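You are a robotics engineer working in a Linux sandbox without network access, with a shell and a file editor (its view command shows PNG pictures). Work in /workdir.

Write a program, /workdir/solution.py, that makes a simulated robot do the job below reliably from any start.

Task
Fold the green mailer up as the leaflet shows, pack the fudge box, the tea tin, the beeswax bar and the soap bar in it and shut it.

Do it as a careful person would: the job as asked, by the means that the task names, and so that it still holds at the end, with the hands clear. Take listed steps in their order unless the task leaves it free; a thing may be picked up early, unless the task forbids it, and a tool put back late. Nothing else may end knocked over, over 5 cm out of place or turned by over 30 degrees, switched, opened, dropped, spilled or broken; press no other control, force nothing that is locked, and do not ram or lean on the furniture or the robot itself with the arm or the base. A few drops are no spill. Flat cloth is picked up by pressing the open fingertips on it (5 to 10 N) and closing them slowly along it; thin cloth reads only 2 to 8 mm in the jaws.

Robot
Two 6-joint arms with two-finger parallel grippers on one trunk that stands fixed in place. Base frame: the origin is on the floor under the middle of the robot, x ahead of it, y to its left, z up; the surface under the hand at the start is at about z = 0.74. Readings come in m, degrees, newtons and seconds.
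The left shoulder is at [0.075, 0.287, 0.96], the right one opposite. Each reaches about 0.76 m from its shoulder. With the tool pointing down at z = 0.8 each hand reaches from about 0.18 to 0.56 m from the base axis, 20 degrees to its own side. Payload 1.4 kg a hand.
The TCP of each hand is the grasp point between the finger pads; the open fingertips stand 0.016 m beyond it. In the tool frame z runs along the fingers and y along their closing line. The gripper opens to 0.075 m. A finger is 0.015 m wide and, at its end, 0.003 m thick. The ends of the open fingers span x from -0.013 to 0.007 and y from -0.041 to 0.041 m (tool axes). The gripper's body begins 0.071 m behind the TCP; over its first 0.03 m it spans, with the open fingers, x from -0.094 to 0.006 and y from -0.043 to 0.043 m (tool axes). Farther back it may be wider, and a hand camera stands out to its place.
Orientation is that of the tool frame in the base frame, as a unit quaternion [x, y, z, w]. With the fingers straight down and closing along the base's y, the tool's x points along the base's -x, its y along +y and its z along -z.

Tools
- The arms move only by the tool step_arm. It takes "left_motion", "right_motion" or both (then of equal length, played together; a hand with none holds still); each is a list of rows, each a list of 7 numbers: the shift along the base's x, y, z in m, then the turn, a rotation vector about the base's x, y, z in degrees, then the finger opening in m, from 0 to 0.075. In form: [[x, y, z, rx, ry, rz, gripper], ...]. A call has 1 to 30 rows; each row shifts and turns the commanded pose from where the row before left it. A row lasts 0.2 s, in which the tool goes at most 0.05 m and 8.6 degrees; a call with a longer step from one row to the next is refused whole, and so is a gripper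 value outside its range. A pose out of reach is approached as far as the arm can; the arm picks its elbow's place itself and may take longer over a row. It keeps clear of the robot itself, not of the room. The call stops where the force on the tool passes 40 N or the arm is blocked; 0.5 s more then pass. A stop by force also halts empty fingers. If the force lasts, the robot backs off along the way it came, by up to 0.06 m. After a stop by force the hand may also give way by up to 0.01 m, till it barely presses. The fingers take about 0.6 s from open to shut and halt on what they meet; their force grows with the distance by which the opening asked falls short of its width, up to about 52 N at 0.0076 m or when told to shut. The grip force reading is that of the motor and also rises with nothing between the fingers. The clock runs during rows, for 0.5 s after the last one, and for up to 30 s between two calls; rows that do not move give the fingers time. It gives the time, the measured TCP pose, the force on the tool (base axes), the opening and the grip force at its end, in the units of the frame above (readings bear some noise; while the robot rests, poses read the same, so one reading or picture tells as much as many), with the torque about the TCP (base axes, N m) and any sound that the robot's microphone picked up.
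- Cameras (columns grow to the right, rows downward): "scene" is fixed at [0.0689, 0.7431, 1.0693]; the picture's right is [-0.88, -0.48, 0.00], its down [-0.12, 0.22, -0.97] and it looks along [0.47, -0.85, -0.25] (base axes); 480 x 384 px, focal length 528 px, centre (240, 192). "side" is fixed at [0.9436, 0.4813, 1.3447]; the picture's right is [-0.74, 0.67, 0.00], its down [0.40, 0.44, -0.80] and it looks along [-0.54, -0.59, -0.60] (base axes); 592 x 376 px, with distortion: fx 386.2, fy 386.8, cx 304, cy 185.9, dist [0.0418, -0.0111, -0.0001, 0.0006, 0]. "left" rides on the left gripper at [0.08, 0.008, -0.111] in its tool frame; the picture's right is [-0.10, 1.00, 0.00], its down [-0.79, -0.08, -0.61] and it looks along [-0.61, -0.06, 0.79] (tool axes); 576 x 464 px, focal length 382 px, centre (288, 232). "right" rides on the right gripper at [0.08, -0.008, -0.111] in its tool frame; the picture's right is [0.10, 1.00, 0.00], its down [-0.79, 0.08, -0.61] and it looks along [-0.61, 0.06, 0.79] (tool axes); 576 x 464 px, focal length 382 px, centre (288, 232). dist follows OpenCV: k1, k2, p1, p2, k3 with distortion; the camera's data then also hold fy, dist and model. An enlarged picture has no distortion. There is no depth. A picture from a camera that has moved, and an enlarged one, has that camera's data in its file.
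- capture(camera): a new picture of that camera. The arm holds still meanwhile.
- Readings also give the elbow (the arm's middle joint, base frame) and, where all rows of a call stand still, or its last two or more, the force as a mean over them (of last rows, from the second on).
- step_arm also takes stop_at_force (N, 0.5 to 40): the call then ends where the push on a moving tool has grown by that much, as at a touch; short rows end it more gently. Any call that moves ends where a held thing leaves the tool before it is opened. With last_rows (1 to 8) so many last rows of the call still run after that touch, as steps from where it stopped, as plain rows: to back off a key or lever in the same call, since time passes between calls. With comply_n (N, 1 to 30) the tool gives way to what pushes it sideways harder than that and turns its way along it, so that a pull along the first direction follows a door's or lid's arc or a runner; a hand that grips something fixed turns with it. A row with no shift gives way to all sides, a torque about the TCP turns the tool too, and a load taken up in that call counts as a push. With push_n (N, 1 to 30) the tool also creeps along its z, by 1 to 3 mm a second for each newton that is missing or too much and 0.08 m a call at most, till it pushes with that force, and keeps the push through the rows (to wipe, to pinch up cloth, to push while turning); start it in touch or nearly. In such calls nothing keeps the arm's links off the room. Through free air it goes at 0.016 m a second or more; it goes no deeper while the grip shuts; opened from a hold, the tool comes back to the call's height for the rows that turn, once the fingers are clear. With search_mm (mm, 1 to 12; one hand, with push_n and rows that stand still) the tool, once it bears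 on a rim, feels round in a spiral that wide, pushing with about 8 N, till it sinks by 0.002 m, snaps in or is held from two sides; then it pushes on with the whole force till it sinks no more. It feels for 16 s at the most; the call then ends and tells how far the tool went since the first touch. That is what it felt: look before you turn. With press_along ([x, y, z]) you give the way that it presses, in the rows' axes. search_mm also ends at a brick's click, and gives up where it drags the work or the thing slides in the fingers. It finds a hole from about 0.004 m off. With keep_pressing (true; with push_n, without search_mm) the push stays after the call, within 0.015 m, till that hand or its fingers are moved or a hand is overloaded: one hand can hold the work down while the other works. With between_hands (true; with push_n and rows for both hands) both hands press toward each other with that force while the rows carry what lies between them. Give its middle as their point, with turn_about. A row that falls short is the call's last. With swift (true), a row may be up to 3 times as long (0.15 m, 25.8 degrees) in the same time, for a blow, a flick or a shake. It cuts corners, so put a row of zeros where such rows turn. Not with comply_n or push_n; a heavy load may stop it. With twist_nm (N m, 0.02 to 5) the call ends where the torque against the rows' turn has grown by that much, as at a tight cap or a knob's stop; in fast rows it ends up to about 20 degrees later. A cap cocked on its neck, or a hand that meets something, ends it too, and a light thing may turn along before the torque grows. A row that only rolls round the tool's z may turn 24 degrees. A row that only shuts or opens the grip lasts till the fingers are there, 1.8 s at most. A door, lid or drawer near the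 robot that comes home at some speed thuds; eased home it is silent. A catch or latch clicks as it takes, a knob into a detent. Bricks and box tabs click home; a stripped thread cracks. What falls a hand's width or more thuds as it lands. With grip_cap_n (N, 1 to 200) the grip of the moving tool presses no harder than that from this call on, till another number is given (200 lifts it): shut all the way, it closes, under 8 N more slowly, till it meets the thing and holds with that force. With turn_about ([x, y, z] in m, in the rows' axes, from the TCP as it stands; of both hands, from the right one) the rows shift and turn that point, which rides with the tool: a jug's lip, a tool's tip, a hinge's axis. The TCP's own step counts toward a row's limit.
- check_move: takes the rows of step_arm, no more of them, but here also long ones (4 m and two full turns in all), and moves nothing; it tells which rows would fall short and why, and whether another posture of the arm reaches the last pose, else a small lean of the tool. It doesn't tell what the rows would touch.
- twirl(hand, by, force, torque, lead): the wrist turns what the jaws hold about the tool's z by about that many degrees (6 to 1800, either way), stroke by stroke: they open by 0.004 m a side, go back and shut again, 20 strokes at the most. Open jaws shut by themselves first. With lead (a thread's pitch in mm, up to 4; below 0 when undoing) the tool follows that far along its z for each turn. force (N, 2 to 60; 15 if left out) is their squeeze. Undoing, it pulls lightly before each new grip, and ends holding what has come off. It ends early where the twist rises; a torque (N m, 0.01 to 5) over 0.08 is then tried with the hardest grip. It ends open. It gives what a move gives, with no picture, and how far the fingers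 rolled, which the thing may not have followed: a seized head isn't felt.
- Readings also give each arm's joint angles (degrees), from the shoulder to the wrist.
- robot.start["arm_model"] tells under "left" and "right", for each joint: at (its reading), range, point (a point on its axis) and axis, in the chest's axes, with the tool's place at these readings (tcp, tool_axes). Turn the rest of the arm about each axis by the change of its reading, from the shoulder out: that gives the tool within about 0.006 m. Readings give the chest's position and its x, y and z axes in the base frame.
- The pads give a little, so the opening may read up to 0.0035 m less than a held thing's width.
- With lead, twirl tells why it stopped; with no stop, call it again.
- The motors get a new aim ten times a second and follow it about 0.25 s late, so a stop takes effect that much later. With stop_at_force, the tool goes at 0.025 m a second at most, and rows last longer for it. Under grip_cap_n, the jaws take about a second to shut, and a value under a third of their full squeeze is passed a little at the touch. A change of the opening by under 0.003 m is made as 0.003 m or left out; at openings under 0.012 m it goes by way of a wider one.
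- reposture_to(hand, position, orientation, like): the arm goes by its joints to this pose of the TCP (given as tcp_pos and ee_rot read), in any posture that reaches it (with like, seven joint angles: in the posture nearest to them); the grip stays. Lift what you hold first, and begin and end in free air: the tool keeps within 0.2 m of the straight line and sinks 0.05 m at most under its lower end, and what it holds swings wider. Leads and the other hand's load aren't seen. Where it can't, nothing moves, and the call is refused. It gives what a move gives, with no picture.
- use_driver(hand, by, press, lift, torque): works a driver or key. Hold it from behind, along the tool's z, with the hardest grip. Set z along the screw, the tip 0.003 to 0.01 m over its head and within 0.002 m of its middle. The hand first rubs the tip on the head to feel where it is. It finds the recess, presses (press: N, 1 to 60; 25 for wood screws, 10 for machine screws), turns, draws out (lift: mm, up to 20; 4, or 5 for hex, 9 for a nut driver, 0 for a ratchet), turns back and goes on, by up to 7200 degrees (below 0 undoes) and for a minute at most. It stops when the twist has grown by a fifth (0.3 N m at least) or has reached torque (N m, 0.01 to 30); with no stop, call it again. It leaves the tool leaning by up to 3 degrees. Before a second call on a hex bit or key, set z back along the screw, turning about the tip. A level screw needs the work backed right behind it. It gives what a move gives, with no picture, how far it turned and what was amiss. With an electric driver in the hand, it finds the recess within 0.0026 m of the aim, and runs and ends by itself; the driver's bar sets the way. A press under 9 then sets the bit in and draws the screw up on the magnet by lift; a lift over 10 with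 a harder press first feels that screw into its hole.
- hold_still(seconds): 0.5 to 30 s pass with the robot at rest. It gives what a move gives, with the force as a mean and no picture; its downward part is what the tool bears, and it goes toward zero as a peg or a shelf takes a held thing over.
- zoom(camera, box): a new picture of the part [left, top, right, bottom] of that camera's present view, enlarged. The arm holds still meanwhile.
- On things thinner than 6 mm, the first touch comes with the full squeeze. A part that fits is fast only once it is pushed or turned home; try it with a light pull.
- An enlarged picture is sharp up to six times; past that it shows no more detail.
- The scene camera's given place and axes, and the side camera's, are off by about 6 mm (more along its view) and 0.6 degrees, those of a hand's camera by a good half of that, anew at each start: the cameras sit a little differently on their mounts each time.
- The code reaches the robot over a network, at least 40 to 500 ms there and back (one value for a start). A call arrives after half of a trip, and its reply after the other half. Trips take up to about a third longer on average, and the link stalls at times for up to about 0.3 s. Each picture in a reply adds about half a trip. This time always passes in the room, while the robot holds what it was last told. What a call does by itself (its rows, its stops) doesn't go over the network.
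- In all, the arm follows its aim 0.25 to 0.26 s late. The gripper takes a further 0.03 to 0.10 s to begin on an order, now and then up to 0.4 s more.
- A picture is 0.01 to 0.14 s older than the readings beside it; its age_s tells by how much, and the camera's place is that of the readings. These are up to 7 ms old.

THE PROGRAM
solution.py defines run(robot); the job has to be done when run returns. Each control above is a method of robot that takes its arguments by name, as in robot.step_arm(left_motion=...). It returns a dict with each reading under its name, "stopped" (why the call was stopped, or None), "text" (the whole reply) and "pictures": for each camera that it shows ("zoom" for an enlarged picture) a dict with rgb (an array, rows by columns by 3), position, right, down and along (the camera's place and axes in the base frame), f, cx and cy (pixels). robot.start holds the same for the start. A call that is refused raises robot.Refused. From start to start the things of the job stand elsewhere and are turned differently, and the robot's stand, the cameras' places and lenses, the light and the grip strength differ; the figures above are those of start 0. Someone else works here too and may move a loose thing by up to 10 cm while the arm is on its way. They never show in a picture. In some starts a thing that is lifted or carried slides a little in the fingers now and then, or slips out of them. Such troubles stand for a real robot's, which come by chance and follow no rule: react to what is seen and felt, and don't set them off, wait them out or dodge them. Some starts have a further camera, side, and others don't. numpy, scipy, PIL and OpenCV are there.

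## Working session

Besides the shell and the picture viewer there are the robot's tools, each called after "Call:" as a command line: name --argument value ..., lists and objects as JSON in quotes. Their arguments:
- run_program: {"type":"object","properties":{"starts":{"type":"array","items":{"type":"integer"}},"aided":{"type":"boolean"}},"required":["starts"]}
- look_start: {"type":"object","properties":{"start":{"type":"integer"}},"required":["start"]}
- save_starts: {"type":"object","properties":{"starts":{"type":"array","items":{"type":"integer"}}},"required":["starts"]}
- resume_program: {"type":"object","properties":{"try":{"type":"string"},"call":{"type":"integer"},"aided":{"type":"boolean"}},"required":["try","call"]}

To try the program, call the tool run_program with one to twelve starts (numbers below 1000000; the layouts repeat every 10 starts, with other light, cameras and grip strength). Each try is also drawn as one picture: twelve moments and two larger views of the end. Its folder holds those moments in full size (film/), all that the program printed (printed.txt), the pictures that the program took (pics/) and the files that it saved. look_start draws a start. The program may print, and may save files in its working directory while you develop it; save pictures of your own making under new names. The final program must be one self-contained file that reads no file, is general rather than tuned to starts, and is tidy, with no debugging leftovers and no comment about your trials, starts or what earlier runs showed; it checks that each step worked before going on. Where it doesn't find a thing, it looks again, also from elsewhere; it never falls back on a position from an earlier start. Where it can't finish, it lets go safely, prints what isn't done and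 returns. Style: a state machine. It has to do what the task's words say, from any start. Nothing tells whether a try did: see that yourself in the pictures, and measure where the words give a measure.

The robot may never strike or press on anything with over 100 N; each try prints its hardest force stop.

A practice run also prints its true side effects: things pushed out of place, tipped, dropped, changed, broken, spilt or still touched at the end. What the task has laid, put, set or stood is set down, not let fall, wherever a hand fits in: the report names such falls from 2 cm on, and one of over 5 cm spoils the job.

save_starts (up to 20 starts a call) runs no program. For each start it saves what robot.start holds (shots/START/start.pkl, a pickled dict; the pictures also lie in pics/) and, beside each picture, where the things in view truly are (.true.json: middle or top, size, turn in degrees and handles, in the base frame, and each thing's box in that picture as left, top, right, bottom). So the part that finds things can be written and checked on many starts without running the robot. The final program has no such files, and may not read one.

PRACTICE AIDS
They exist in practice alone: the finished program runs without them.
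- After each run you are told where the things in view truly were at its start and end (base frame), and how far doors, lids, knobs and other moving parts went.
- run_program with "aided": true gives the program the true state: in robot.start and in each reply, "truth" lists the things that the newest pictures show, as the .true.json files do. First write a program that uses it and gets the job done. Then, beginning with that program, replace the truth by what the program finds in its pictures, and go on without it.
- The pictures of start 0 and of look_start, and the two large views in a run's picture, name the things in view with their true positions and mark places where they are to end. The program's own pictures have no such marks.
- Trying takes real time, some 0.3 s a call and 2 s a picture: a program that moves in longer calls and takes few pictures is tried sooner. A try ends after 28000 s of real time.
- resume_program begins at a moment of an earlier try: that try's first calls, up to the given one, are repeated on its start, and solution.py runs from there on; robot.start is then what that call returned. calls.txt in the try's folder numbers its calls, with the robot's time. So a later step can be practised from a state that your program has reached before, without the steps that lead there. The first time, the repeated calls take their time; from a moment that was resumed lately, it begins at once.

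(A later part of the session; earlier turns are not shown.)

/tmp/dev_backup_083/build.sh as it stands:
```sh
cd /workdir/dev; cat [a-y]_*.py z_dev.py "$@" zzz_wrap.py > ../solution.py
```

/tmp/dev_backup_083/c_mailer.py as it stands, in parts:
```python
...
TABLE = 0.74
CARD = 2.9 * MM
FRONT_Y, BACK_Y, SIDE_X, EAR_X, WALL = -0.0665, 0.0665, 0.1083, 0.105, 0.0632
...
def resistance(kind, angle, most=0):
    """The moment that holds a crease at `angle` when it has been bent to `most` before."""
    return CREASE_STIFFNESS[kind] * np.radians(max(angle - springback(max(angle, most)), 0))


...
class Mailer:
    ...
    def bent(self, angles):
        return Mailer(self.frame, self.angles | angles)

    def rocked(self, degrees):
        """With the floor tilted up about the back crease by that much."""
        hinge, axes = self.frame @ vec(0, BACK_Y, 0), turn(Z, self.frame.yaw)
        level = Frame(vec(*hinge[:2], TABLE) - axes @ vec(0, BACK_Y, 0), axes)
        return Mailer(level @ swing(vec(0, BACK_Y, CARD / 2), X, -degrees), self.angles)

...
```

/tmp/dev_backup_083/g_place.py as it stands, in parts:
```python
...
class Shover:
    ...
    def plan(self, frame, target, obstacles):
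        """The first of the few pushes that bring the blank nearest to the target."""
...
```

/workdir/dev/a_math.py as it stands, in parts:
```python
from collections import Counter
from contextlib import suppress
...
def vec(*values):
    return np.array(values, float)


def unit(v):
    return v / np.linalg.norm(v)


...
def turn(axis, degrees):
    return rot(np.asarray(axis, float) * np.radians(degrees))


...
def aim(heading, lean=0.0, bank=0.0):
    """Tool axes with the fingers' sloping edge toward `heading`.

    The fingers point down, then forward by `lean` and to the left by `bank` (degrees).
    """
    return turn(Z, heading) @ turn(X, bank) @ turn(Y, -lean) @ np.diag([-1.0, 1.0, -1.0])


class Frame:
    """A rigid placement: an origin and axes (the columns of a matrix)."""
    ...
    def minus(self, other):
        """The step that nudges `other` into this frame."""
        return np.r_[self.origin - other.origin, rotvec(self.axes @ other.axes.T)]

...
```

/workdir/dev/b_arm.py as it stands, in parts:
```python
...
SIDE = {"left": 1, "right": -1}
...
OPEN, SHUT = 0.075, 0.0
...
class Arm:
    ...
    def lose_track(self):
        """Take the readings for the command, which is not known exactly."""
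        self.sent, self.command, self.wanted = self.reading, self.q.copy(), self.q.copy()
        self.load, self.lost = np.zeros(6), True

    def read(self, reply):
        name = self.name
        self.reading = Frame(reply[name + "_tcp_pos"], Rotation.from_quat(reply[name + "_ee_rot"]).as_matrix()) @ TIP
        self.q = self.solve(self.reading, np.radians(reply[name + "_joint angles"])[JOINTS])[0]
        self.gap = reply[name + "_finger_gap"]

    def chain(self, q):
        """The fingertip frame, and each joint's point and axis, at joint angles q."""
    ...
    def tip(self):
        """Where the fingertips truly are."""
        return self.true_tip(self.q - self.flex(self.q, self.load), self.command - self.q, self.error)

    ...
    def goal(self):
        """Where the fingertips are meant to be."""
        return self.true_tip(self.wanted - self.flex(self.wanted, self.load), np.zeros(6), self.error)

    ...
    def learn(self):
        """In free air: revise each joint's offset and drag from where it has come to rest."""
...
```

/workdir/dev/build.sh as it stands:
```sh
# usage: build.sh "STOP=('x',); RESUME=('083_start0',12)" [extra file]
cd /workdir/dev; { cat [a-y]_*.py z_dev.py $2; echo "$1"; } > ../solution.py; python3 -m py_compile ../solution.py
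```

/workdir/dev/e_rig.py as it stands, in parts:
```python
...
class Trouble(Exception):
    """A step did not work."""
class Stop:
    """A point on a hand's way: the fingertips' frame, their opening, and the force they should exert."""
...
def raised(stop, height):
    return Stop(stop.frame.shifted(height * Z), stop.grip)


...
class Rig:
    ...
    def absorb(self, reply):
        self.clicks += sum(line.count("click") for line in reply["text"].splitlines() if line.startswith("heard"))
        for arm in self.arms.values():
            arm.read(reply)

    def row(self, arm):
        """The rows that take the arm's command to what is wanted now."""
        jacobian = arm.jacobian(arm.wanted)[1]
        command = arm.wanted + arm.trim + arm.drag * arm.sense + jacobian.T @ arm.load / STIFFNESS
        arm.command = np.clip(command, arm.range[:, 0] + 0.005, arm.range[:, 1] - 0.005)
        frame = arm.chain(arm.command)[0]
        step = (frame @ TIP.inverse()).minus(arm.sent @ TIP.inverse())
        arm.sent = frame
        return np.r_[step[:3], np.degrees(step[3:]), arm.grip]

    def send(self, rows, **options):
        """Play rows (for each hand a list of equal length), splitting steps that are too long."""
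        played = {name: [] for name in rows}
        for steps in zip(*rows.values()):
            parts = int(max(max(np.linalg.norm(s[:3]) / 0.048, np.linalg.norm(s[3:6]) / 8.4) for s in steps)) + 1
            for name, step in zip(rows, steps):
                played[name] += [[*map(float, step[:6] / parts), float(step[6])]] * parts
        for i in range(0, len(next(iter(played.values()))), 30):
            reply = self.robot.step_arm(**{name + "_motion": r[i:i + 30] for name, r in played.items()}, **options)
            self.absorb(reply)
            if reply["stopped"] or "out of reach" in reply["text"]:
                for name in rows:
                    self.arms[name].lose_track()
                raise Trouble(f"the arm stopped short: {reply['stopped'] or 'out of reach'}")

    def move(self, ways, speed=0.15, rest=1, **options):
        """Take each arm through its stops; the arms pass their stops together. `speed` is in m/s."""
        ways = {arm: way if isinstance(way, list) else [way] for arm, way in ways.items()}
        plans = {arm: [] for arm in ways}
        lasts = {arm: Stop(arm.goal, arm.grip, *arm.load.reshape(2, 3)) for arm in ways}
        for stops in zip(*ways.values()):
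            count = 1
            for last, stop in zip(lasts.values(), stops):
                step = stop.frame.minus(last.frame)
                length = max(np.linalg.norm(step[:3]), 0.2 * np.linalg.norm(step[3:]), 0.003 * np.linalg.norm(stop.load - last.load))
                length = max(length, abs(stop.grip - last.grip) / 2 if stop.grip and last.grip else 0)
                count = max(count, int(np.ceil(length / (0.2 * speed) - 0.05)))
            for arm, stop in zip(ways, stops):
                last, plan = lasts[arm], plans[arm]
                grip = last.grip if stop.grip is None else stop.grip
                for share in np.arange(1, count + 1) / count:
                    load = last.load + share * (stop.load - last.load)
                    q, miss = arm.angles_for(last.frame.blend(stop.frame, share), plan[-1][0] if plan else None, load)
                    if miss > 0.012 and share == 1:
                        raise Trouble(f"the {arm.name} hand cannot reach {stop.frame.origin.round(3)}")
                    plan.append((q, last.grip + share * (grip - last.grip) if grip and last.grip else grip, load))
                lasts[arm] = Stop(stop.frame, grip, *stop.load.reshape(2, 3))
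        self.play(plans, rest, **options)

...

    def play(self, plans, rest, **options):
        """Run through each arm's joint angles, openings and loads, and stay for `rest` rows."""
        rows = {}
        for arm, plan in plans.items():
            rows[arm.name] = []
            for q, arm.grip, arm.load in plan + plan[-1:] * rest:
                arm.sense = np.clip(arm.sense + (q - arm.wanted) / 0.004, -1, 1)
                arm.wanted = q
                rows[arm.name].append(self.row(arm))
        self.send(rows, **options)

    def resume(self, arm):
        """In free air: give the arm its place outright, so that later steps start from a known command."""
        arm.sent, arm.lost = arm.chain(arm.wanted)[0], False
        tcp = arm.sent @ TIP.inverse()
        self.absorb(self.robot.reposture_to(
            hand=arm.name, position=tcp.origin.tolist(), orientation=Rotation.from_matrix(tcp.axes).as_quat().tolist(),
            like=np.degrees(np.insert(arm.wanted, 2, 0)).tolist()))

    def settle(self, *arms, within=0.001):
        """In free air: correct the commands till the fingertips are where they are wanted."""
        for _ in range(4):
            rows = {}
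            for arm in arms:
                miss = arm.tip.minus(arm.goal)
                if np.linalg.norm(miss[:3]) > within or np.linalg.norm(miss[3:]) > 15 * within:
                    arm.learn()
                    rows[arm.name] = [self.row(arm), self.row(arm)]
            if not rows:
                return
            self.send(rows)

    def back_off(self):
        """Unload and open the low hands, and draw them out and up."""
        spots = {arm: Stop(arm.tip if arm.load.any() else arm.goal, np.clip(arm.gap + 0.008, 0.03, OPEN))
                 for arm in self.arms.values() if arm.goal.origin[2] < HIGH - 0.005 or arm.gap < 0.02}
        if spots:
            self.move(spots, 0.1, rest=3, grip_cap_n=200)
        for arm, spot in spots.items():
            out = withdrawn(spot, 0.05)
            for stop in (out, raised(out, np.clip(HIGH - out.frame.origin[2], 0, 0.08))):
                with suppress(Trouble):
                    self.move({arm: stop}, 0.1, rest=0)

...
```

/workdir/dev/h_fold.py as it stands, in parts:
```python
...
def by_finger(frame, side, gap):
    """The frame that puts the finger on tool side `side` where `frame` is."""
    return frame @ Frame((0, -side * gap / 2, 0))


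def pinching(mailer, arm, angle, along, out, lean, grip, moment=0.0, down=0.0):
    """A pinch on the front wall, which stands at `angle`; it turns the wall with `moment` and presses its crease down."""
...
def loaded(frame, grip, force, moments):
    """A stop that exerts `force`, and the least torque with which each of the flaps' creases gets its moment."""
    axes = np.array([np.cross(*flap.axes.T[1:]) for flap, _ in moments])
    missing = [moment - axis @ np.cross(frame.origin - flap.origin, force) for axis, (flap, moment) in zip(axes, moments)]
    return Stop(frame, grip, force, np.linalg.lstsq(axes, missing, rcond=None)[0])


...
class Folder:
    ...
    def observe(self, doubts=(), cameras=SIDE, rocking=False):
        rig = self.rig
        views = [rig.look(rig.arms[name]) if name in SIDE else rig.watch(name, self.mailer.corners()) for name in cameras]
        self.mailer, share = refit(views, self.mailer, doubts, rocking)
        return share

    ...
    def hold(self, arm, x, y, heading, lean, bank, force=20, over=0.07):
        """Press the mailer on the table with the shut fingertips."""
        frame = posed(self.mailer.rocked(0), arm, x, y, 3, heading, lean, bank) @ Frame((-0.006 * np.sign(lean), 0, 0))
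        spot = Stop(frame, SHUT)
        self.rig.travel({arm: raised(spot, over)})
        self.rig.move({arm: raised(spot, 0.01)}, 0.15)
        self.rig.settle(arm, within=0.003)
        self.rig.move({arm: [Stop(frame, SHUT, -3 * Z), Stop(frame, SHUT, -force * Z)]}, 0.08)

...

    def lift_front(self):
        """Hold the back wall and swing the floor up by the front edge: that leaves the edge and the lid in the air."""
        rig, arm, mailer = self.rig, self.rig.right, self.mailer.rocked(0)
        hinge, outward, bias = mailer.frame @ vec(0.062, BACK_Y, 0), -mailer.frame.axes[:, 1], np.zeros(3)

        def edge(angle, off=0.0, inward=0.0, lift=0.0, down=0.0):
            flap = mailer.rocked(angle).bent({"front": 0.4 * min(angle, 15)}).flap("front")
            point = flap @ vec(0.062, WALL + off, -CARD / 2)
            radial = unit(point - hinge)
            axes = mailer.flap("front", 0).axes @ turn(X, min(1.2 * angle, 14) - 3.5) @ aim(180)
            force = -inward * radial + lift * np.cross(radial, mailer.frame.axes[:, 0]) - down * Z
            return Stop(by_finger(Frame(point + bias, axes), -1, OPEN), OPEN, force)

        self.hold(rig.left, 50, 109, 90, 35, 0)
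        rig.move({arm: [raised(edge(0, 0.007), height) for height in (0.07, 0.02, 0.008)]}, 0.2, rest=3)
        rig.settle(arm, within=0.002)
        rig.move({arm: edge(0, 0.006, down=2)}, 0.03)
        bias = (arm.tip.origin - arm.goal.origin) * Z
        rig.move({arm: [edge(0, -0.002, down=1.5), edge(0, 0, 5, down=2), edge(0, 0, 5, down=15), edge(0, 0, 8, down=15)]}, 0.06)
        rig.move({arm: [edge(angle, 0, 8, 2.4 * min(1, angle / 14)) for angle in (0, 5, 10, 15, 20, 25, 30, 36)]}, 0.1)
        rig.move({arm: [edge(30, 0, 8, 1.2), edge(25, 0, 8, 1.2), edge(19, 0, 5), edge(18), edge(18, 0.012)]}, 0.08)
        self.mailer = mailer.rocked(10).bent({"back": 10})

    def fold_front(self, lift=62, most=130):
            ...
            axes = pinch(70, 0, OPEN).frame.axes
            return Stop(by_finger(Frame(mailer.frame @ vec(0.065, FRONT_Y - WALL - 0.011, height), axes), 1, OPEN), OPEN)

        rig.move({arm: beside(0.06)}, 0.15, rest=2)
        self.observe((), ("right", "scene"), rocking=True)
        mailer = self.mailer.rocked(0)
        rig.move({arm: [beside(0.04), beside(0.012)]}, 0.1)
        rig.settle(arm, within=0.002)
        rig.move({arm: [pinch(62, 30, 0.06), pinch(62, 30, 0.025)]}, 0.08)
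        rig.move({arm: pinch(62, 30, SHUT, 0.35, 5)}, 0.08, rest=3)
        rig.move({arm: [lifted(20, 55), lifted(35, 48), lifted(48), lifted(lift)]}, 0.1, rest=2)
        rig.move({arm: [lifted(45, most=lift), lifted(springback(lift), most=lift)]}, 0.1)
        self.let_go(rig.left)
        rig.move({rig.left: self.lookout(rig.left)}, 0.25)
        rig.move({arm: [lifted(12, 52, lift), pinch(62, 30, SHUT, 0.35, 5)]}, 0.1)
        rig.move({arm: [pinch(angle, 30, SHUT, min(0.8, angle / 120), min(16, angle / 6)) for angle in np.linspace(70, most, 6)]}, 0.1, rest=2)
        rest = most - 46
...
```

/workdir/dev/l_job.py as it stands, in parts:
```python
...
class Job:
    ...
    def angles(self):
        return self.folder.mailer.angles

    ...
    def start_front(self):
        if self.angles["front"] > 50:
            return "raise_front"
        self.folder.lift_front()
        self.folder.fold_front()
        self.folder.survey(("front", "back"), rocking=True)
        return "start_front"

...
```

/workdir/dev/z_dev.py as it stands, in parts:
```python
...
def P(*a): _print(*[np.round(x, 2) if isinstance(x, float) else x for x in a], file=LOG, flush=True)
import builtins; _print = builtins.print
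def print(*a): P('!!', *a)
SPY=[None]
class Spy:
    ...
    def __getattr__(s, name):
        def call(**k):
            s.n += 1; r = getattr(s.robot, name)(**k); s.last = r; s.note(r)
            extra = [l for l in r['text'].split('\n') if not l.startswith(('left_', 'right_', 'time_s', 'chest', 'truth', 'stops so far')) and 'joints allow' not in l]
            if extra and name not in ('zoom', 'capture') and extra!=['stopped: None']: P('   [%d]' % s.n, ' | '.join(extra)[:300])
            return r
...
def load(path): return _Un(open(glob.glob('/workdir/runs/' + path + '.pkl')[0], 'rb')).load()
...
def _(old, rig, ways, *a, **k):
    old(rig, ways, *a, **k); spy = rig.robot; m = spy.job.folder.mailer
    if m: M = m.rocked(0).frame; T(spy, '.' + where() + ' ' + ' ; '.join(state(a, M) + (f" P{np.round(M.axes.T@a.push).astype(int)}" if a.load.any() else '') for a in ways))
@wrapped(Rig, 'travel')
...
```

View /workdir/runs/086_start4/film.png

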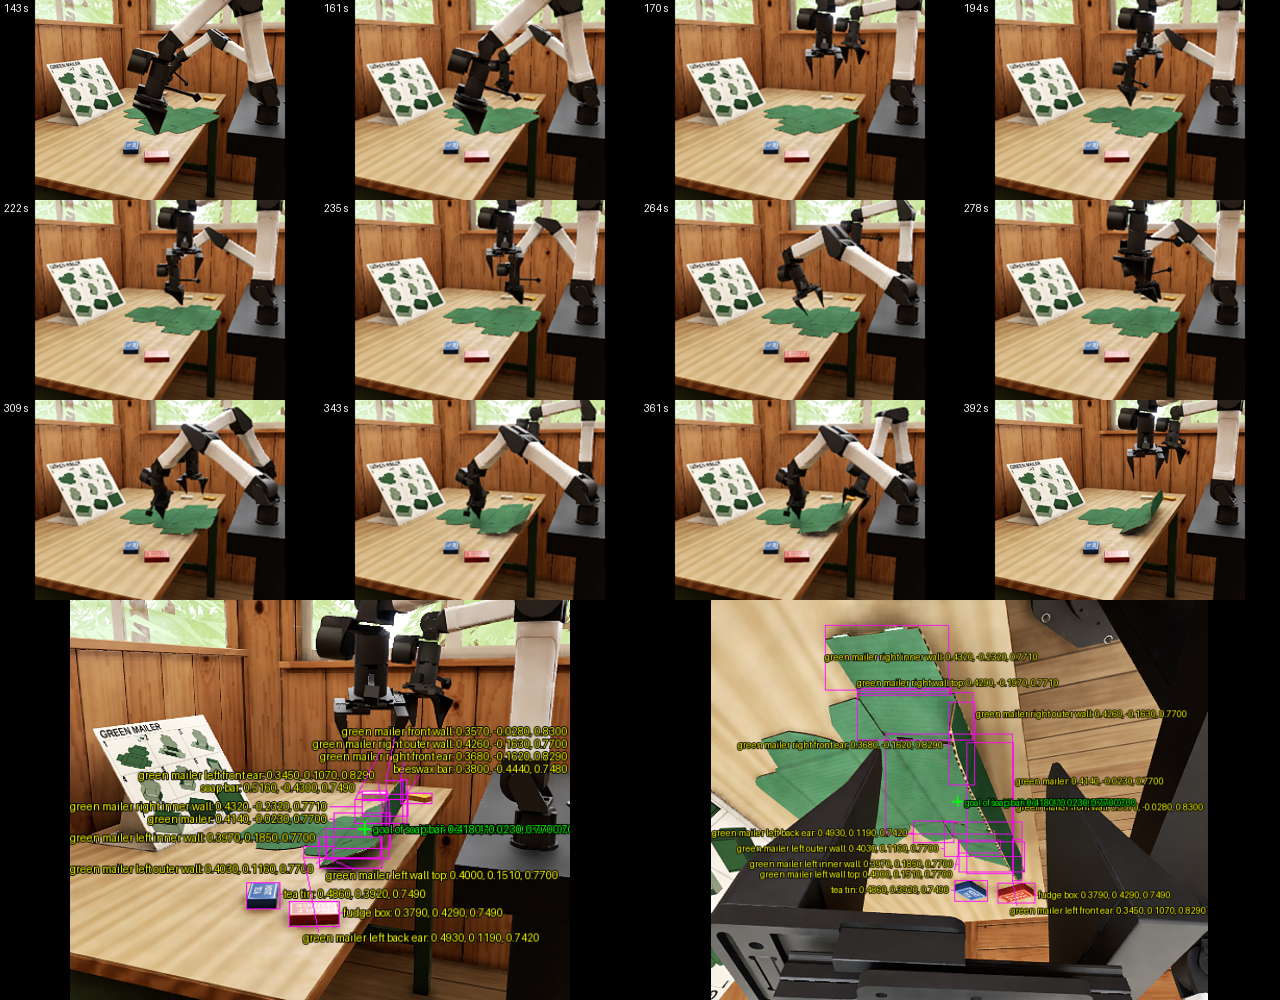

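```bash
cd /workdir/dev; python3 - <<'E'
s=open('h_fold.py').read()
old=s[s.index("    def lift_front(self):"):s.index("        rig.move({arm: [pinch(62, 30, 0.06)")]
new='''    def lift_front(self, under):
        """Swing the floor up by the front edge, which then stays in the air.

        With `under` the finger tries to get below the edge, as it can where that is raised or juts over the table.
        """
        rig, arm, mailer, start = self.rig, self.rig.right, self.mailer.rocked(0), max(self.mailer.tilt, 0)
        hinge, along, bias = mailer.frame @ vec(0.062, BACK_Y, 0), mailer.frame.axes[:, 0], np.zeros(3)

        def edge(angle, off=0.0, inward=0.0, lift=0.0, down=0.0):
            flap = mailer.rocked(angle).bent({"front": max(0.4 * min(angle, 15), mailer.angles["front"])}).flap("front")
            point = flap @ vec(0.062, WALL + off, -CARD / 2)
            radial = unit(point - hinge)
            axes = mailer.flap("front", 0).axes @ turn(X, 14 if under else min(1.2 * angle, 14) - 3.5) @ aim(180)
            force = -inward * (radial + 0.3 * along) + lift * np.cross(radial, along) - down * Z
            return Stop(by_finger(Frame(point + bias + 0.007 * under * axes[:, 2], axes), -1, OPEN), OPEN, force)

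        rig.move({arm: [raised(edge(start, 0.008), height) for height in (0.05, 0.014)]}, 0.15, rest=3)
        rig.settle(arm, within=0.002)
        if under:
            rig.move({arm: edge(start, 0.008)}, 0.04, rest=2)
            under = arm.tip.origin[2] < arm.goal.origin[2] + 0.003
        if under:
            rig.move({arm: [edge(start), edge(start, 0, 5)]}, 0.06)
        else:
            start = 0
            rig.move({arm: edge(0, 0.006, down=2)}, 0.03)
            bias = (arm.tip.origin - arm.goal.origin) * Z
            rig.move({arm: [edge(0, -0.002, down=1.5), edge(0, 0, 5, down=2), edge(0, 0, 5, down=15), edge(0, 0, 8, down=15)]}, 0.06)
        inward = 6 if under else 8
        rig.move({arm: [edge(angle, 0, inward, 2.4 * min(1, angle / 14)) for angle in np.linspace(start, 36, 8)]}, 0.1)
        rig.move({arm: [edge(30, 0, inward, 1.2), edge(25, 0, inward, 1.2), edge(19, 0, 5), edge(18), edge(18, 0.012)]}, 0.08)
        self.mailer = mailer.rocked(10).bent({"back": 10})

    def beside_front(self, height):
        """The open hand, slanted for pinching the front wall, with its lower finger just beyond the edge."""
        mailer = self.mailer.rocked(0)
        axes = pinching(mailer, self.rig.right, 70, 65, 0, 33, OPEN).frame.axes
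        return Stop(by_finger(Frame(mailer.frame @ vec(0.065, FRONT_Y - WALL - 0.011, height), axes), 1, OPEN), OPEN)

    def start_front(self):
        """Hold the back wall down, get the front edge off the table and fold the front wall as far as one hand can."""
        rig = self.rig
        self.hold(rig.left, 50, 109, 90, 35, 0)
        for under in (True, True, False, True, None):
            rig.move({rig.right: self.beside_front(0.07)}, 0.2, rest=3)
            self.observe((), ("right", "scene"), rocking=True)
            if (self.mailer.flap("front") @ vec(0, WALL, 0))[2] > TABLE + 0.025:
                return self.fold_front()
            if under is not None:
                self.lift_front(under)
        raise Trouble("the front edge does not come up")

    def fold_front(self, lift=62, most=130):
        """Pinch the front wall, crease the back wall by swinging the floor up, then overfold the front wall."""
        rig, arm = self.rig, self.rig.right
        mailer = self.mailer.rocked(0)

        def pinch(angle, out, grip, moment=0.0, down=0.0):
            return pinching(mailer, arm, angle, 65, out, 33, grip, moment, down)

        def lifted(tilt, angle=45, most=0):
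            state, moment = mailer.rocked(tilt), resistance("front", angle, 62)
            force = state.frame.axes @ vec(0, 3 * (not most), (resistance("back", tilt, most) - moment) / (2 * BACK_Y))
            return loaded(pinching(state, arm, angle, 65, 30, 33, SHUT).frame, SHUT, force, [(state.flap("front"), moment)])

        rig.move({arm: [self.beside_front(0.04), self.beside_front(0.012)]}, 0.1)
        rig.settle(arm, within=0.002)
'''
s=s.replace(old,new)
open('h_fold.py','w').write(s)
s=open('l_job.py').read()
s=s.replace('''        self.folder.lift_front()
        self.folder.fold_front()
''','''        self.folder.start_front()
''')
open('l_job.py','w').write(s)
s=open('e_rig.py').read()
s=s.replace('''                for name in rows:
                    self.arms[name].lose_track()''','''                for name in SIDE if "now the measured" in reply["text"] else rows:
                    self.arms[name].lose_track()''')
open('e_rig.py','w').write(s)
E
sh build.sh "RESUME=('086*',162)"
```

```text
(no output)
```

Call:
resume_program --try "086_start4" --call 162 --aided true

```text
start 4: the program ran to its end; ended at 352 s after 37 calls; force stops 1, the hardest at 40 N; side effects: gift mailer front is still touched; gift mailer back is still touched; picture: runs/087_start4/film.png
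truly, at the start (base frame, m): green mailer middle [0.433, -0.01, 0.741], turned -111.0 degrees; fudge box middle [0.356, 0.246, 0.749], turned -53.0 degrees; green mailer inside top [0.436, -0.011, 0.743], turned -111.0 degrees; tea tin middle [0.486, 0.392, 0.749], turned 112.0 degrees; beeswax bar middle [0.4, -0.333, 0.748], turned -3.0 degrees; soap bar middle [0.68, -0.422, 0.749], turned 9.0 degrees; green mailer left front ear middle [0.392, 0.151, 0.741], turned to -0.0 degrees (shut 90.0, open 0.0); green mailer front wall middle [0.342, 0.026, 0.741], turned to 0.0 degrees (shut 90.0, open 0.0); green mailer left outer wall middle [0.484, 0.121, 0.741], turned to 0.0 degrees (shut 90.0, open 0.0); green mailer left wall top middle [0.496, 0.153, 0.741], turned to 0.0 degrees (shut 90.0, open 0.0); green mailer right front ear middle [0.293, -0.1, 0.741], turned to -0.0 degrees (shut 90.0, open 0.0); green mailer left inner wall middle [0.509, 0.185, 0.741], turned to 0.0 degrees (shut 90.0, open 0.0); green mailer right outer wall middle [0.382, -0.14, 0.741], turned to 0.0 degrees (shut 90.0, open 0.0); green mailer right wall top middle [0.369, -0.173, 0.741], turned to 0.0 degrees (shut 90.0, open 0.0); green mailer right inner wall middle [0.357, -0.204, 0.741], turned to 0.0 degrees (shut 90.0, open 0.0); green mailer left back ear middle [0.572, 0.081, 0.741], turned to 0.0 degrees (shut 90.0, open 0.0)
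truly, at the end (base frame, m): green mailer middle [0.403, -0.023, 0.742], turned -88.0 degrees; fudge box middle [0.379, 0.429, 0.749], turned 24.0 degrees; green mailer inside top [0.407, -0.022, 0.744], turned -88.0 degrees; tea tin middle [0.486, 0.392, 0.749], turned 112.0 degrees; beeswax bar middle [0.38, -0.444, 0.748], turned -24.0 degrees; soap bar middle [0.516, -0.43, 0.749], turned 10.0 degrees; green mailer back wall middle [0.501, -0.019, 0.742], turned to 1.9 degrees (shut 90.0, open 0.0); green mailer right front ear middle [0.315, -0.161, 0.756], turned to 0.0 degrees (shut 90.0, open 0.0); green mailer front wall middle [0.309, -0.026, 0.756], turned to 25.2 degrees (shut 90.0, open 0.0); green mailer left back ear middle [0.495, 0.116, 0.742], turned to 0.1 degrees (shut 90.0, open 0.0); green mailer lid middle [0.598, -0.015, 0.744], turned to -0.2 degrees (shut 90.0, open 0.0); green mailer left lid wing middle [0.595, 0.105, 0.745], turned to 0.1 degrees (shut 90.0, open 0.0); green mailer right outer wall middle [0.409, -0.162, 0.742], turned to 0.4 degrees (shut 90.0, open 0.0); green mailer left outer wall middle [0.398, 0.117, 0.742], turned to 0.4 degrees (shut 90.0, open 0.0); green mailer right wall top middle [0.41, -0.197, 0.743], turned to -0.0 degrees (shut 90.0, open 0.0); green mailer left wall top middle [0.397, 0.152, 0.743], turned to -0.0 degrees (shut 90.0, open 0.0)
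truly, parts that move: green mailer left front ear turns from 90 (shut) to 0 (open) degrees: -0 at the start, -0 to -0 on the way, 0 at the end; green mailer front wall turns from 90 (shut) to 0 (open) degrees: 0 at the start, 0 to 25.2 on the way, 25.2 at the end; green mailer left outer wall turns from 90 (shut) to 0 (open) degrees: 0 at the start, 0 to 1.2 on the way, 0.4 at the end; green mailer left wall top turns from 90 (shut) to 0 (open) degrees: 0 at the start, 0 to 0 on the way, -0 at the end; green mailer right front ear turns from 90 (shut) to 0 (open) degrees: -0 at the start, -0 to -0 on the way, 0 at the end; green mailer left inner wall turns from 90 (shut) to 0 (open) degrees: 0 at the start, 0 to 0 on the way, 0 at the end; green mailer right outer wall turns from 90 (shut) to 0 (open) degrees: 0 at the start, 0 to 1 on the way, 0.4 at the end; green mailer right wall top turns from 90 (shut) to 0 (open) degrees: 0 at the start, 0 to 0 on the way, -0 at the end
```

```bash
/workdir/lg
```

```text
# 087_start4
== start_front @162 t=288
 [165] stopped in row 2 (left hand): the force on the tool passed its limit at 40 N (the readings are from after the stop); the commanded pose is now the measured one
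!! start front: the arm stopped short: stopped in row 2 (left hand): the force on the tool passed its limit at 40 N (the readings are from after the stop); the commanded pose is now the measured one
== start_front @165 t=296
 see 388 -12 -90 t0 err [-7 8] -0 sh 0.81 
 see 386 -12 -90 t0 err [-9 8] -0 sh 0.87 
 see 391 -15 -89 t7 err [-9 7] 0 sh 0.89 back=8
 [199] stopped in row 5 (right hand): the held thing left the tool; the commanded pose is now the measured one
!! start front: the arm stopped short: stopped in row 5 (right hand): the held thing left the tool; the commanded pose is now the measured one
STOPPED at start_front
```

```bash
cd /workdir; ./lv 087 162 212 | grep -v "stops so" | cut -c1-200; grep -n "^16[345] \|^19[89] " runs/087*/calls.txt | cut -c1-300; ls runs/087*/film
```

```text
== start_front @162 t=288
 [163] .hold travel l | 395 -20 742 -90.0 
 [164] .hold l [-45.2 109.8 15.7] m[0 1 -1] r0 g0.0 | 395 -20 742 -90.0 
 [165] stopped in row 2 (left hand): the force on the tool passed its limit at 40 N (the readings are from after the stop); the commanded pose is now the measured one
!! start front: the arm stopped short: stopped in row 2 (left hand): the force on the tool passed its limit at 40 N (the readings are from after the stop); the commanded pose is now the measured one
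== start_front @165 t=296
 [166] .back_off l [-46. 105.3 7.1] m[1 -2 -1] r0 g30.0 | 395 -20 742 -90.0 
 [167] .back_off l [-72.9 105.2 47.2] m[2 -3 -2] r0 g30.0 | 395 -20 742 -90.0 
 [168] .back_off l [-73.3 104.6 125.1] m[2 -3 -4] r1 g30.0 | 395 -20 742 -90.0 
 [169] .stand_back travel lr | 395 -20 742 -90.0 
 [172] .stand_back travel lr | 395 -20 742 -90.0 
 see 388 -12 -90 t0 err [-7 8] -0 sh 0.81 
 [175] .hold travel l | 395 -20 742 -90.0 
 [176] .hold l [-45. 108.6 18. ] m[0 0 2] r0 g0.0 | 395 -20 742 -90.0 
 [177] .hold l [-45.9 105.6 5.7] m[-1 -5 -1] r1 g0.0 P[0 1 -20] | 395 -20 742 -90.0 
 [178] .start_front r [64.2 -104. 82.4] m[-1 1 0] r0 g74.6 | 395 -20 742 -90.0 
 see 386 -12 -90 t0 err [-9 8] -0 sh 0.87 
 [181] .lift_front r [63. -103.2 11.6] m[1 0 13] r0 g74.3 | 395 -20 741 -90.0 
 [186] .lift_front r [63.2 -102.8 9.8] m[1 0 26] r1 g73.9 | 395 -20 741 -90.0 
 [187] .lift_front r [64.8 -102.8 1.8] m[3 -5 -1] r1 g74.4 P[0 1 -2] | 395 -20 741 -90.0 
 [188] .lift_front r [67.8 -102.8 1.2] m[6 -11 -1] r2 g73.4 P[-3 9 -16] | 395 -20 741 -90.0 
 [189] .lift_front r [63.2 -56.4 97.8] m[1 -4 -16] r2 g75.0 P[-3 8 4] | 409 -21 776 -89.0 t30 back=30 front=6
 [190] .lift_front r [60.7 -90.4 56.2] m[-1 2 -8] r1 g74.6 | 400 -22 750 -89.0 t7 back=7
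 [191] .start_front r [63.6 -105. 81.8] m[-1 1 -1] r1 g74.6 | 400 -22 750 -89.0 t7 back=7
 see 391 -15 -89 t7 err [-9 7] 0 sh 0.89 back=8
 [194] .fold_front r [68.7 -110.3 15.5] m[4 -5 -9] r1 g74.6 | 400 -22 750 -89.0 t7 back=7
 [199] stopped in row 5 (right hand): the held thing left the tool; the commanded pose is now the measured one
!! start front: the arm stopped short: stopped in row 5 (right hand): the held thing left the tool; the commanded pose is now the measured one
STOPPED at start_front
163:163 293.1 s step_arm
164:164 294.5 s step_arm
165:165 295.6 s step_arm
198:198 348.8 s step_arm
199:199 351.8 s step_arm
00_243s.png
01_257s.png
02_257s.png
03_271s.png
04_288s.png
05_288s.png
06_304s.png
07_304s.png
08_321s.png
09_339s.png
10_339s.png
11_352s.png
```

```bash
cd /workdir/dev; python3 - <<'E'
s=open('h_fold.py').read()
s=s.replace("turn(X, 14 if under else","turn(X, -14 if under else")
s=s.replace('''        self.rig.move({arm: [Stop(frame, SHUT, -3 * Z), Stop(frame, SHUT, -force * Z)]}, 0.08)''','''        self.rig.move({arm: Stop(frame, SHUT, -2 * Z)}, 0.03)
        self.rig.move({arm: Stop(frame, SHUT, -force * Z)}, 0.08)''')
open('h_fold.py','w').write(s)
s=open('e_rig.py').read()
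old=s[s.index("    def send(self"):s.index("    def move(self")]
new='''    def send(self, aims, **options):
        """Take the arms through their aims (joint angles, opening, load), a row each; tells how many were passed."""
        rows, origin = {arm.name + "_motion": [] for arm in aims}, []
        for count, together in enumerate(zip(*aims.values())):
            steps = [self.row(arm, *aim) for arm, aim in zip(aims, together)]
            parts = int(max(max(np.linalg.norm(s[:3]) / 0.048, np.linalg.norm(s[3:6]) / 8.4) for s in steps)) + 1
            origin += [count] * parts
            for motion, step in zip(rows.values(), steps):
                motion += [[*map(float, step[:6] / parts), float(step[6])]] * parts
        for i in range(0, len(origin), 30):
            reply = self.robot.step_arm(**{name: motion[i:i + 30] for name, motion in rows.items()}, **options)
            self.absorb(reply)
            if "left the tool" in (reply["stopped"] or "") and all(arm.grip > 0 or arm.gap > 0.0008 for arm in aims):
                for arm in self.arms.values():
                    arm.sent = arm.reading
                return origin[min(i + int(re.search(r"\\d+", reply["stopped"])[0]), len(origin)) - 1]
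            if reply["stopped"] or "out of reach" in reply["text"]:
                for arm in self.arms.values() if reply["stopped"] else aims:
                    arm.lose_track()
                raise Trouble(f"the arm stopped short: {reply['stopped'] or 'out of reach'}")
        return origin[-1] + 1

'''
s=s.replace(old,new)
s=s.replace('''    def row(self, arm):
        """The rows that take the arm's command to what is wanted now."""
''','''    def row(self, arm, angles, grip, load):
        """The row that takes the arm's command on to a new aim."""
        arm.sense = np.clip(arm.sense + (angles - arm.wanted) / 0.004, -1, 1)
        arm.wanted, arm.grip, arm.load = angles, grip, load
''')
old=s[s.index("    def play(self"):s.index("    def resume(self")]
new='''    def play(self, plans, rest, **options):
        """Run through each arm's aims and stay for `rest` rows; go on where open fingers have merely lost touch."""
        plans = {arm: plan + plan[-1:] * rest for arm, plan in plans.items()}
        for _ in range(4):
            total, passed = len(next(iter(plans.values()))), self.send(plans, **options)
            if passed == total:
                return
            plans = {arm: plans.get(arm, [(arm.wanted, arm.grip, arm.load)] * total)[passed:] for arm in self.arms.values()}
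        raise Trouble("the fingers keep losing touch")

'''
s=s.replace(old,new)
old=s[s.index("    def settle(self"):s.index("    def back_off(self")]
new='''    def settle(self, *arms, within=0.001):
        """In free air: correct the commands till the fingertips are where they are wanted."""
        def miss(arm):
            step = arm.tip.minus(arm.goal)
            return max(np.linalg.norm(step[:3]), np.linalg.norm(step[3:]) / 15)

        before = {arm: (arm.trim.copy(), arm.drag.copy()) for arm in arms}
        for _ in range(4):
            astray = [arm for arm in arms if miss(arm) > within]
            if not astray:
                return
            for arm in astray:
                arm.learn()
            self.play({arm: [(arm.wanted, arm.grip, arm.load)] for arm in astray}, 1)
        if max(map(miss, arms)) > 0.006:
            for arm in arms:
                arm.trim, arm.drag = before[arm]
            raise Trouble("something is in the way of a hand")

'''
s=s.replace(old,new)
open('e_rig.py','w').write(s)
s=open('a_math.py').read()
s=s.replace("from collections","import re\nfrom collections")
open('a_math.py','w').write(s)
s=open('b_arm.py').read()
s=s.replace("self.load, self.lost = np.zeros(6), True","self.load = np.zeros(6)")
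open('b_arm.py','w').write(s)
s=open('e_rig.py').read()
s=s.replace("arm.sent, arm.lost = arm.chain(arm.wanted)[0], False","arm.sent = arm.chain(arm.wanted)[0]")
open('e_rig.py','w').write(s)
s=open('z_dev.py').read()
s=s.replace('''if a.load.any() else '') for a in ways))''','''if a.load.any() else '') + f" F{np.linalg.norm(spy.last[a.name+'_ft_force']):.0f}" for a in ways))''')
s=s.replace("P('   [%d]' % s.n, ' | '.join(extra)[:300])","P('   [%d]' % s.n, ' | '.join(extra)[:300].replace('; the commanded pose is now the measured one',' (reset)').replace(' (the readings are from after the stop)',''), *([r.get('left_ft_force'), r.get('right_ft_force')] if r.get('stopped') else []))")
s=s.replace("def print(*a): P('!!', *a)","def print(*a): P('!!', *[x[:70] for x in a])")
open('z_dev.py','w').write(s)
E
sh build.sh "RESUME=('086*',162)"
```

```text
(no output)
```

Call:
resume_program --try "086_start4" --call 162 --aided true

```text
start 4: the program ran to its end; ended at 385 s after 53 calls; force stops 0; side effects: none; picture: runs/088_start4/film.png
truly, at the start (base frame, m): green mailer middle [0.433, -0.01, 0.741], turned -111.0 degrees; fudge box middle [0.356, 0.246, 0.749], turned -53.0 degrees; green mailer inside top [0.436, -0.011, 0.743], turned -111.0 degrees; tea tin middle [0.486, 0.392, 0.749], turned 112.0 degrees; beeswax bar middle [0.4, -0.333, 0.748], turned -3.0 degrees; soap bar middle [0.68, -0.422, 0.749], turned 9.0 degrees; green mailer left front ear middle [0.392, 0.151, 0.741], turned to -0.0 degrees (shut 90.0, open 0.0); green mailer front wall middle [0.342, 0.026, 0.741], turned to 0.0 degrees (shut 90.0, open 0.0); green mailer left outer wall middle [0.484, 0.121, 0.741], turned to 0.0 degrees (shut 90.0, open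 0.0); green mailer left wall top middle [0.496, 0.153, 0.741], turned to 0.0 degrees (shut 90.0, open 0.0); green mailer right front ear middle [0.293, -0.1, 0.741], turned to -0.0 degrees (shut 90.0, open 0.0); green mailer left inner wall middle [0.509, 0.185, 0.741], turned to 0.0 degrees (shut 90.0, open 0.0); green mailer right outer wall middle [0.382, -0.14, 0.741], turned to 0.0 degrees (shut 90.0, open 0.0); green mailer right wall top middle [0.369, -0.173, 0.741], turned to 0.0 degrees (shut 90.0, open 0.0); green mailer right inner wall middle [0.357, -0.204, 0.741], turned to 0.0 degrees (shut 90.0, open 0.0); green mailer left back ear middle [0.572, 0.081, 0.741], turned to 0.0 degrees (shut 90.0, open 0.0)
truly, at the end (base frame, m): green mailer middle [0.39, -0.029, 0.742], turned -90.0 degrees; fudge box middle [0.379, 0.429, 0.749], turned 24.0 degrees; green mailer inside top [0.394, -0.029, 0.743], turned -90.0 degrees; tea tin middle [0.486, 0.392, 0.749], turned 112.0 degrees; beeswax bar middle [0.38, -0.444, 0.748], turned -24.0 degrees; soap bar middle [0.516, -0.43, 0.749], turned 10.0 degrees; green mailer right front ear middle [0.312, -0.164, 0.77], turned to -0.8 degrees (shut 90.0, open 0.0); green mailer right inner wall middle [0.39, -0.238, 0.742], turned to -0.0 degrees (shut 90.0, open 0.0); green mailer left inner wall middle [0.39, 0.18, 0.742], turned to 0.0 degrees (shut 90.0, open 0.0); green mailer right wall top middle [0.39, -0.204, 0.742], turned to 0.0 degrees (shut 90.0, open 0.0); green mailer left front ear middle [0.312, 0.106, 0.77], turned to -0.8 degrees (shut 90.0, open 0.0); green mailer left wall top middle [0.39, 0.146, 0.742], turned to -0.0 degrees (shut 90.0, open 0.0); green mailer right outer wall middle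 [0.39, -0.169, 0.742], turned to 0.1 degrees (shut 90.0, open 0.0); green mailer left outer wall middle [0.39, 0.111, 0.742], turned to 0.1 degrees (shut 90.0, open 0.0); green mailer right back ear middle [0.484, -0.164, 0.754], turned to -0.0 degrees (shut 90.0, open 0.0); green mailer left back ear middle [0.483, 0.106, 0.754], turned to 0.0 degrees (shut 90.0, open 0.0)
truly, parts that move: green mailer left front ear turns from 90 (shut) to 0 (open) degrees: -0 at the start, -0.8 to -0 on the way, -0.8 at the end; green mailer front wall turns from 90 (shut) to 0 (open) degrees: 0 at the start, -0.1 to 134.9 on the way, 69.8 at the end; green mailer left outer wall turns from 90 (shut) to 0 (open) degrees: 0 at the start, 0 to 1.8 on the way, 0.1 at the end; green mailer left wall top turns from 90 (shut) to 0 (open) degrees: 0 at the start, 0 to 0 on the way, -0 at the end; green mailer right front ear turns from 90 (shut) to 0 (open) degrees: -0 at the start, -0.8 to -0 on the way, -0.8 at the end; green mailer left inner wall turns from 90 (shut) to 0 (open) degrees: 0 at the start, 0 to 0 on the way, 0 at the end; green mailer right outer wall turns from 90 (shut) to 0 (open) degrees: 0 at the start, 0 to 1.8 on the way, 0.1 at the end; green mailer right wall top turns from 90 (shut) to 0 (open) degrees: 0 at the start, 0 to 0 on the way, 0 at the end
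```

```bash
/workdir/lg
```

```text
# 088_start4
== start_front @162 t=288
 see 386 -12 -90 t0 err [-9 8] -0 sh 0.88 
 see 387 -13 -90 t11 err [-10 8] -0 sh 0.85 back=11
 [180] stopped in row 5 (right hand): the held thing left the tool (reset) [0.0, 0.5, 0.7] [0.6, -0.2, -0.2]
 [181] stopped in row 1 (right hand): the held thing left the tool (reset) [-0.8, 1.1, -0.2] [-1.1, 0.7, 0.1]
!! start front: the arm stopped short: stopped in row 1 (right hand): the
== start_front @181 t=325
 see 393 -19 -89 t13 err [-7 7] -0 sh 0.81 front=10 back=13
 see 390 -19 -90 t12 err [-9 7] -1 sh 0.82 front=10 back=12
 [201] stopped in row 5 (right hand): the held thing left the tool (reset) [-0.3, 0.6, 1.9] [-0.3, 0.9, 0.3]
 see 384 -21 -90 t0 err [-6 8] -0 sh 0.86 front=69 back=25
STOPPED at start_front
```

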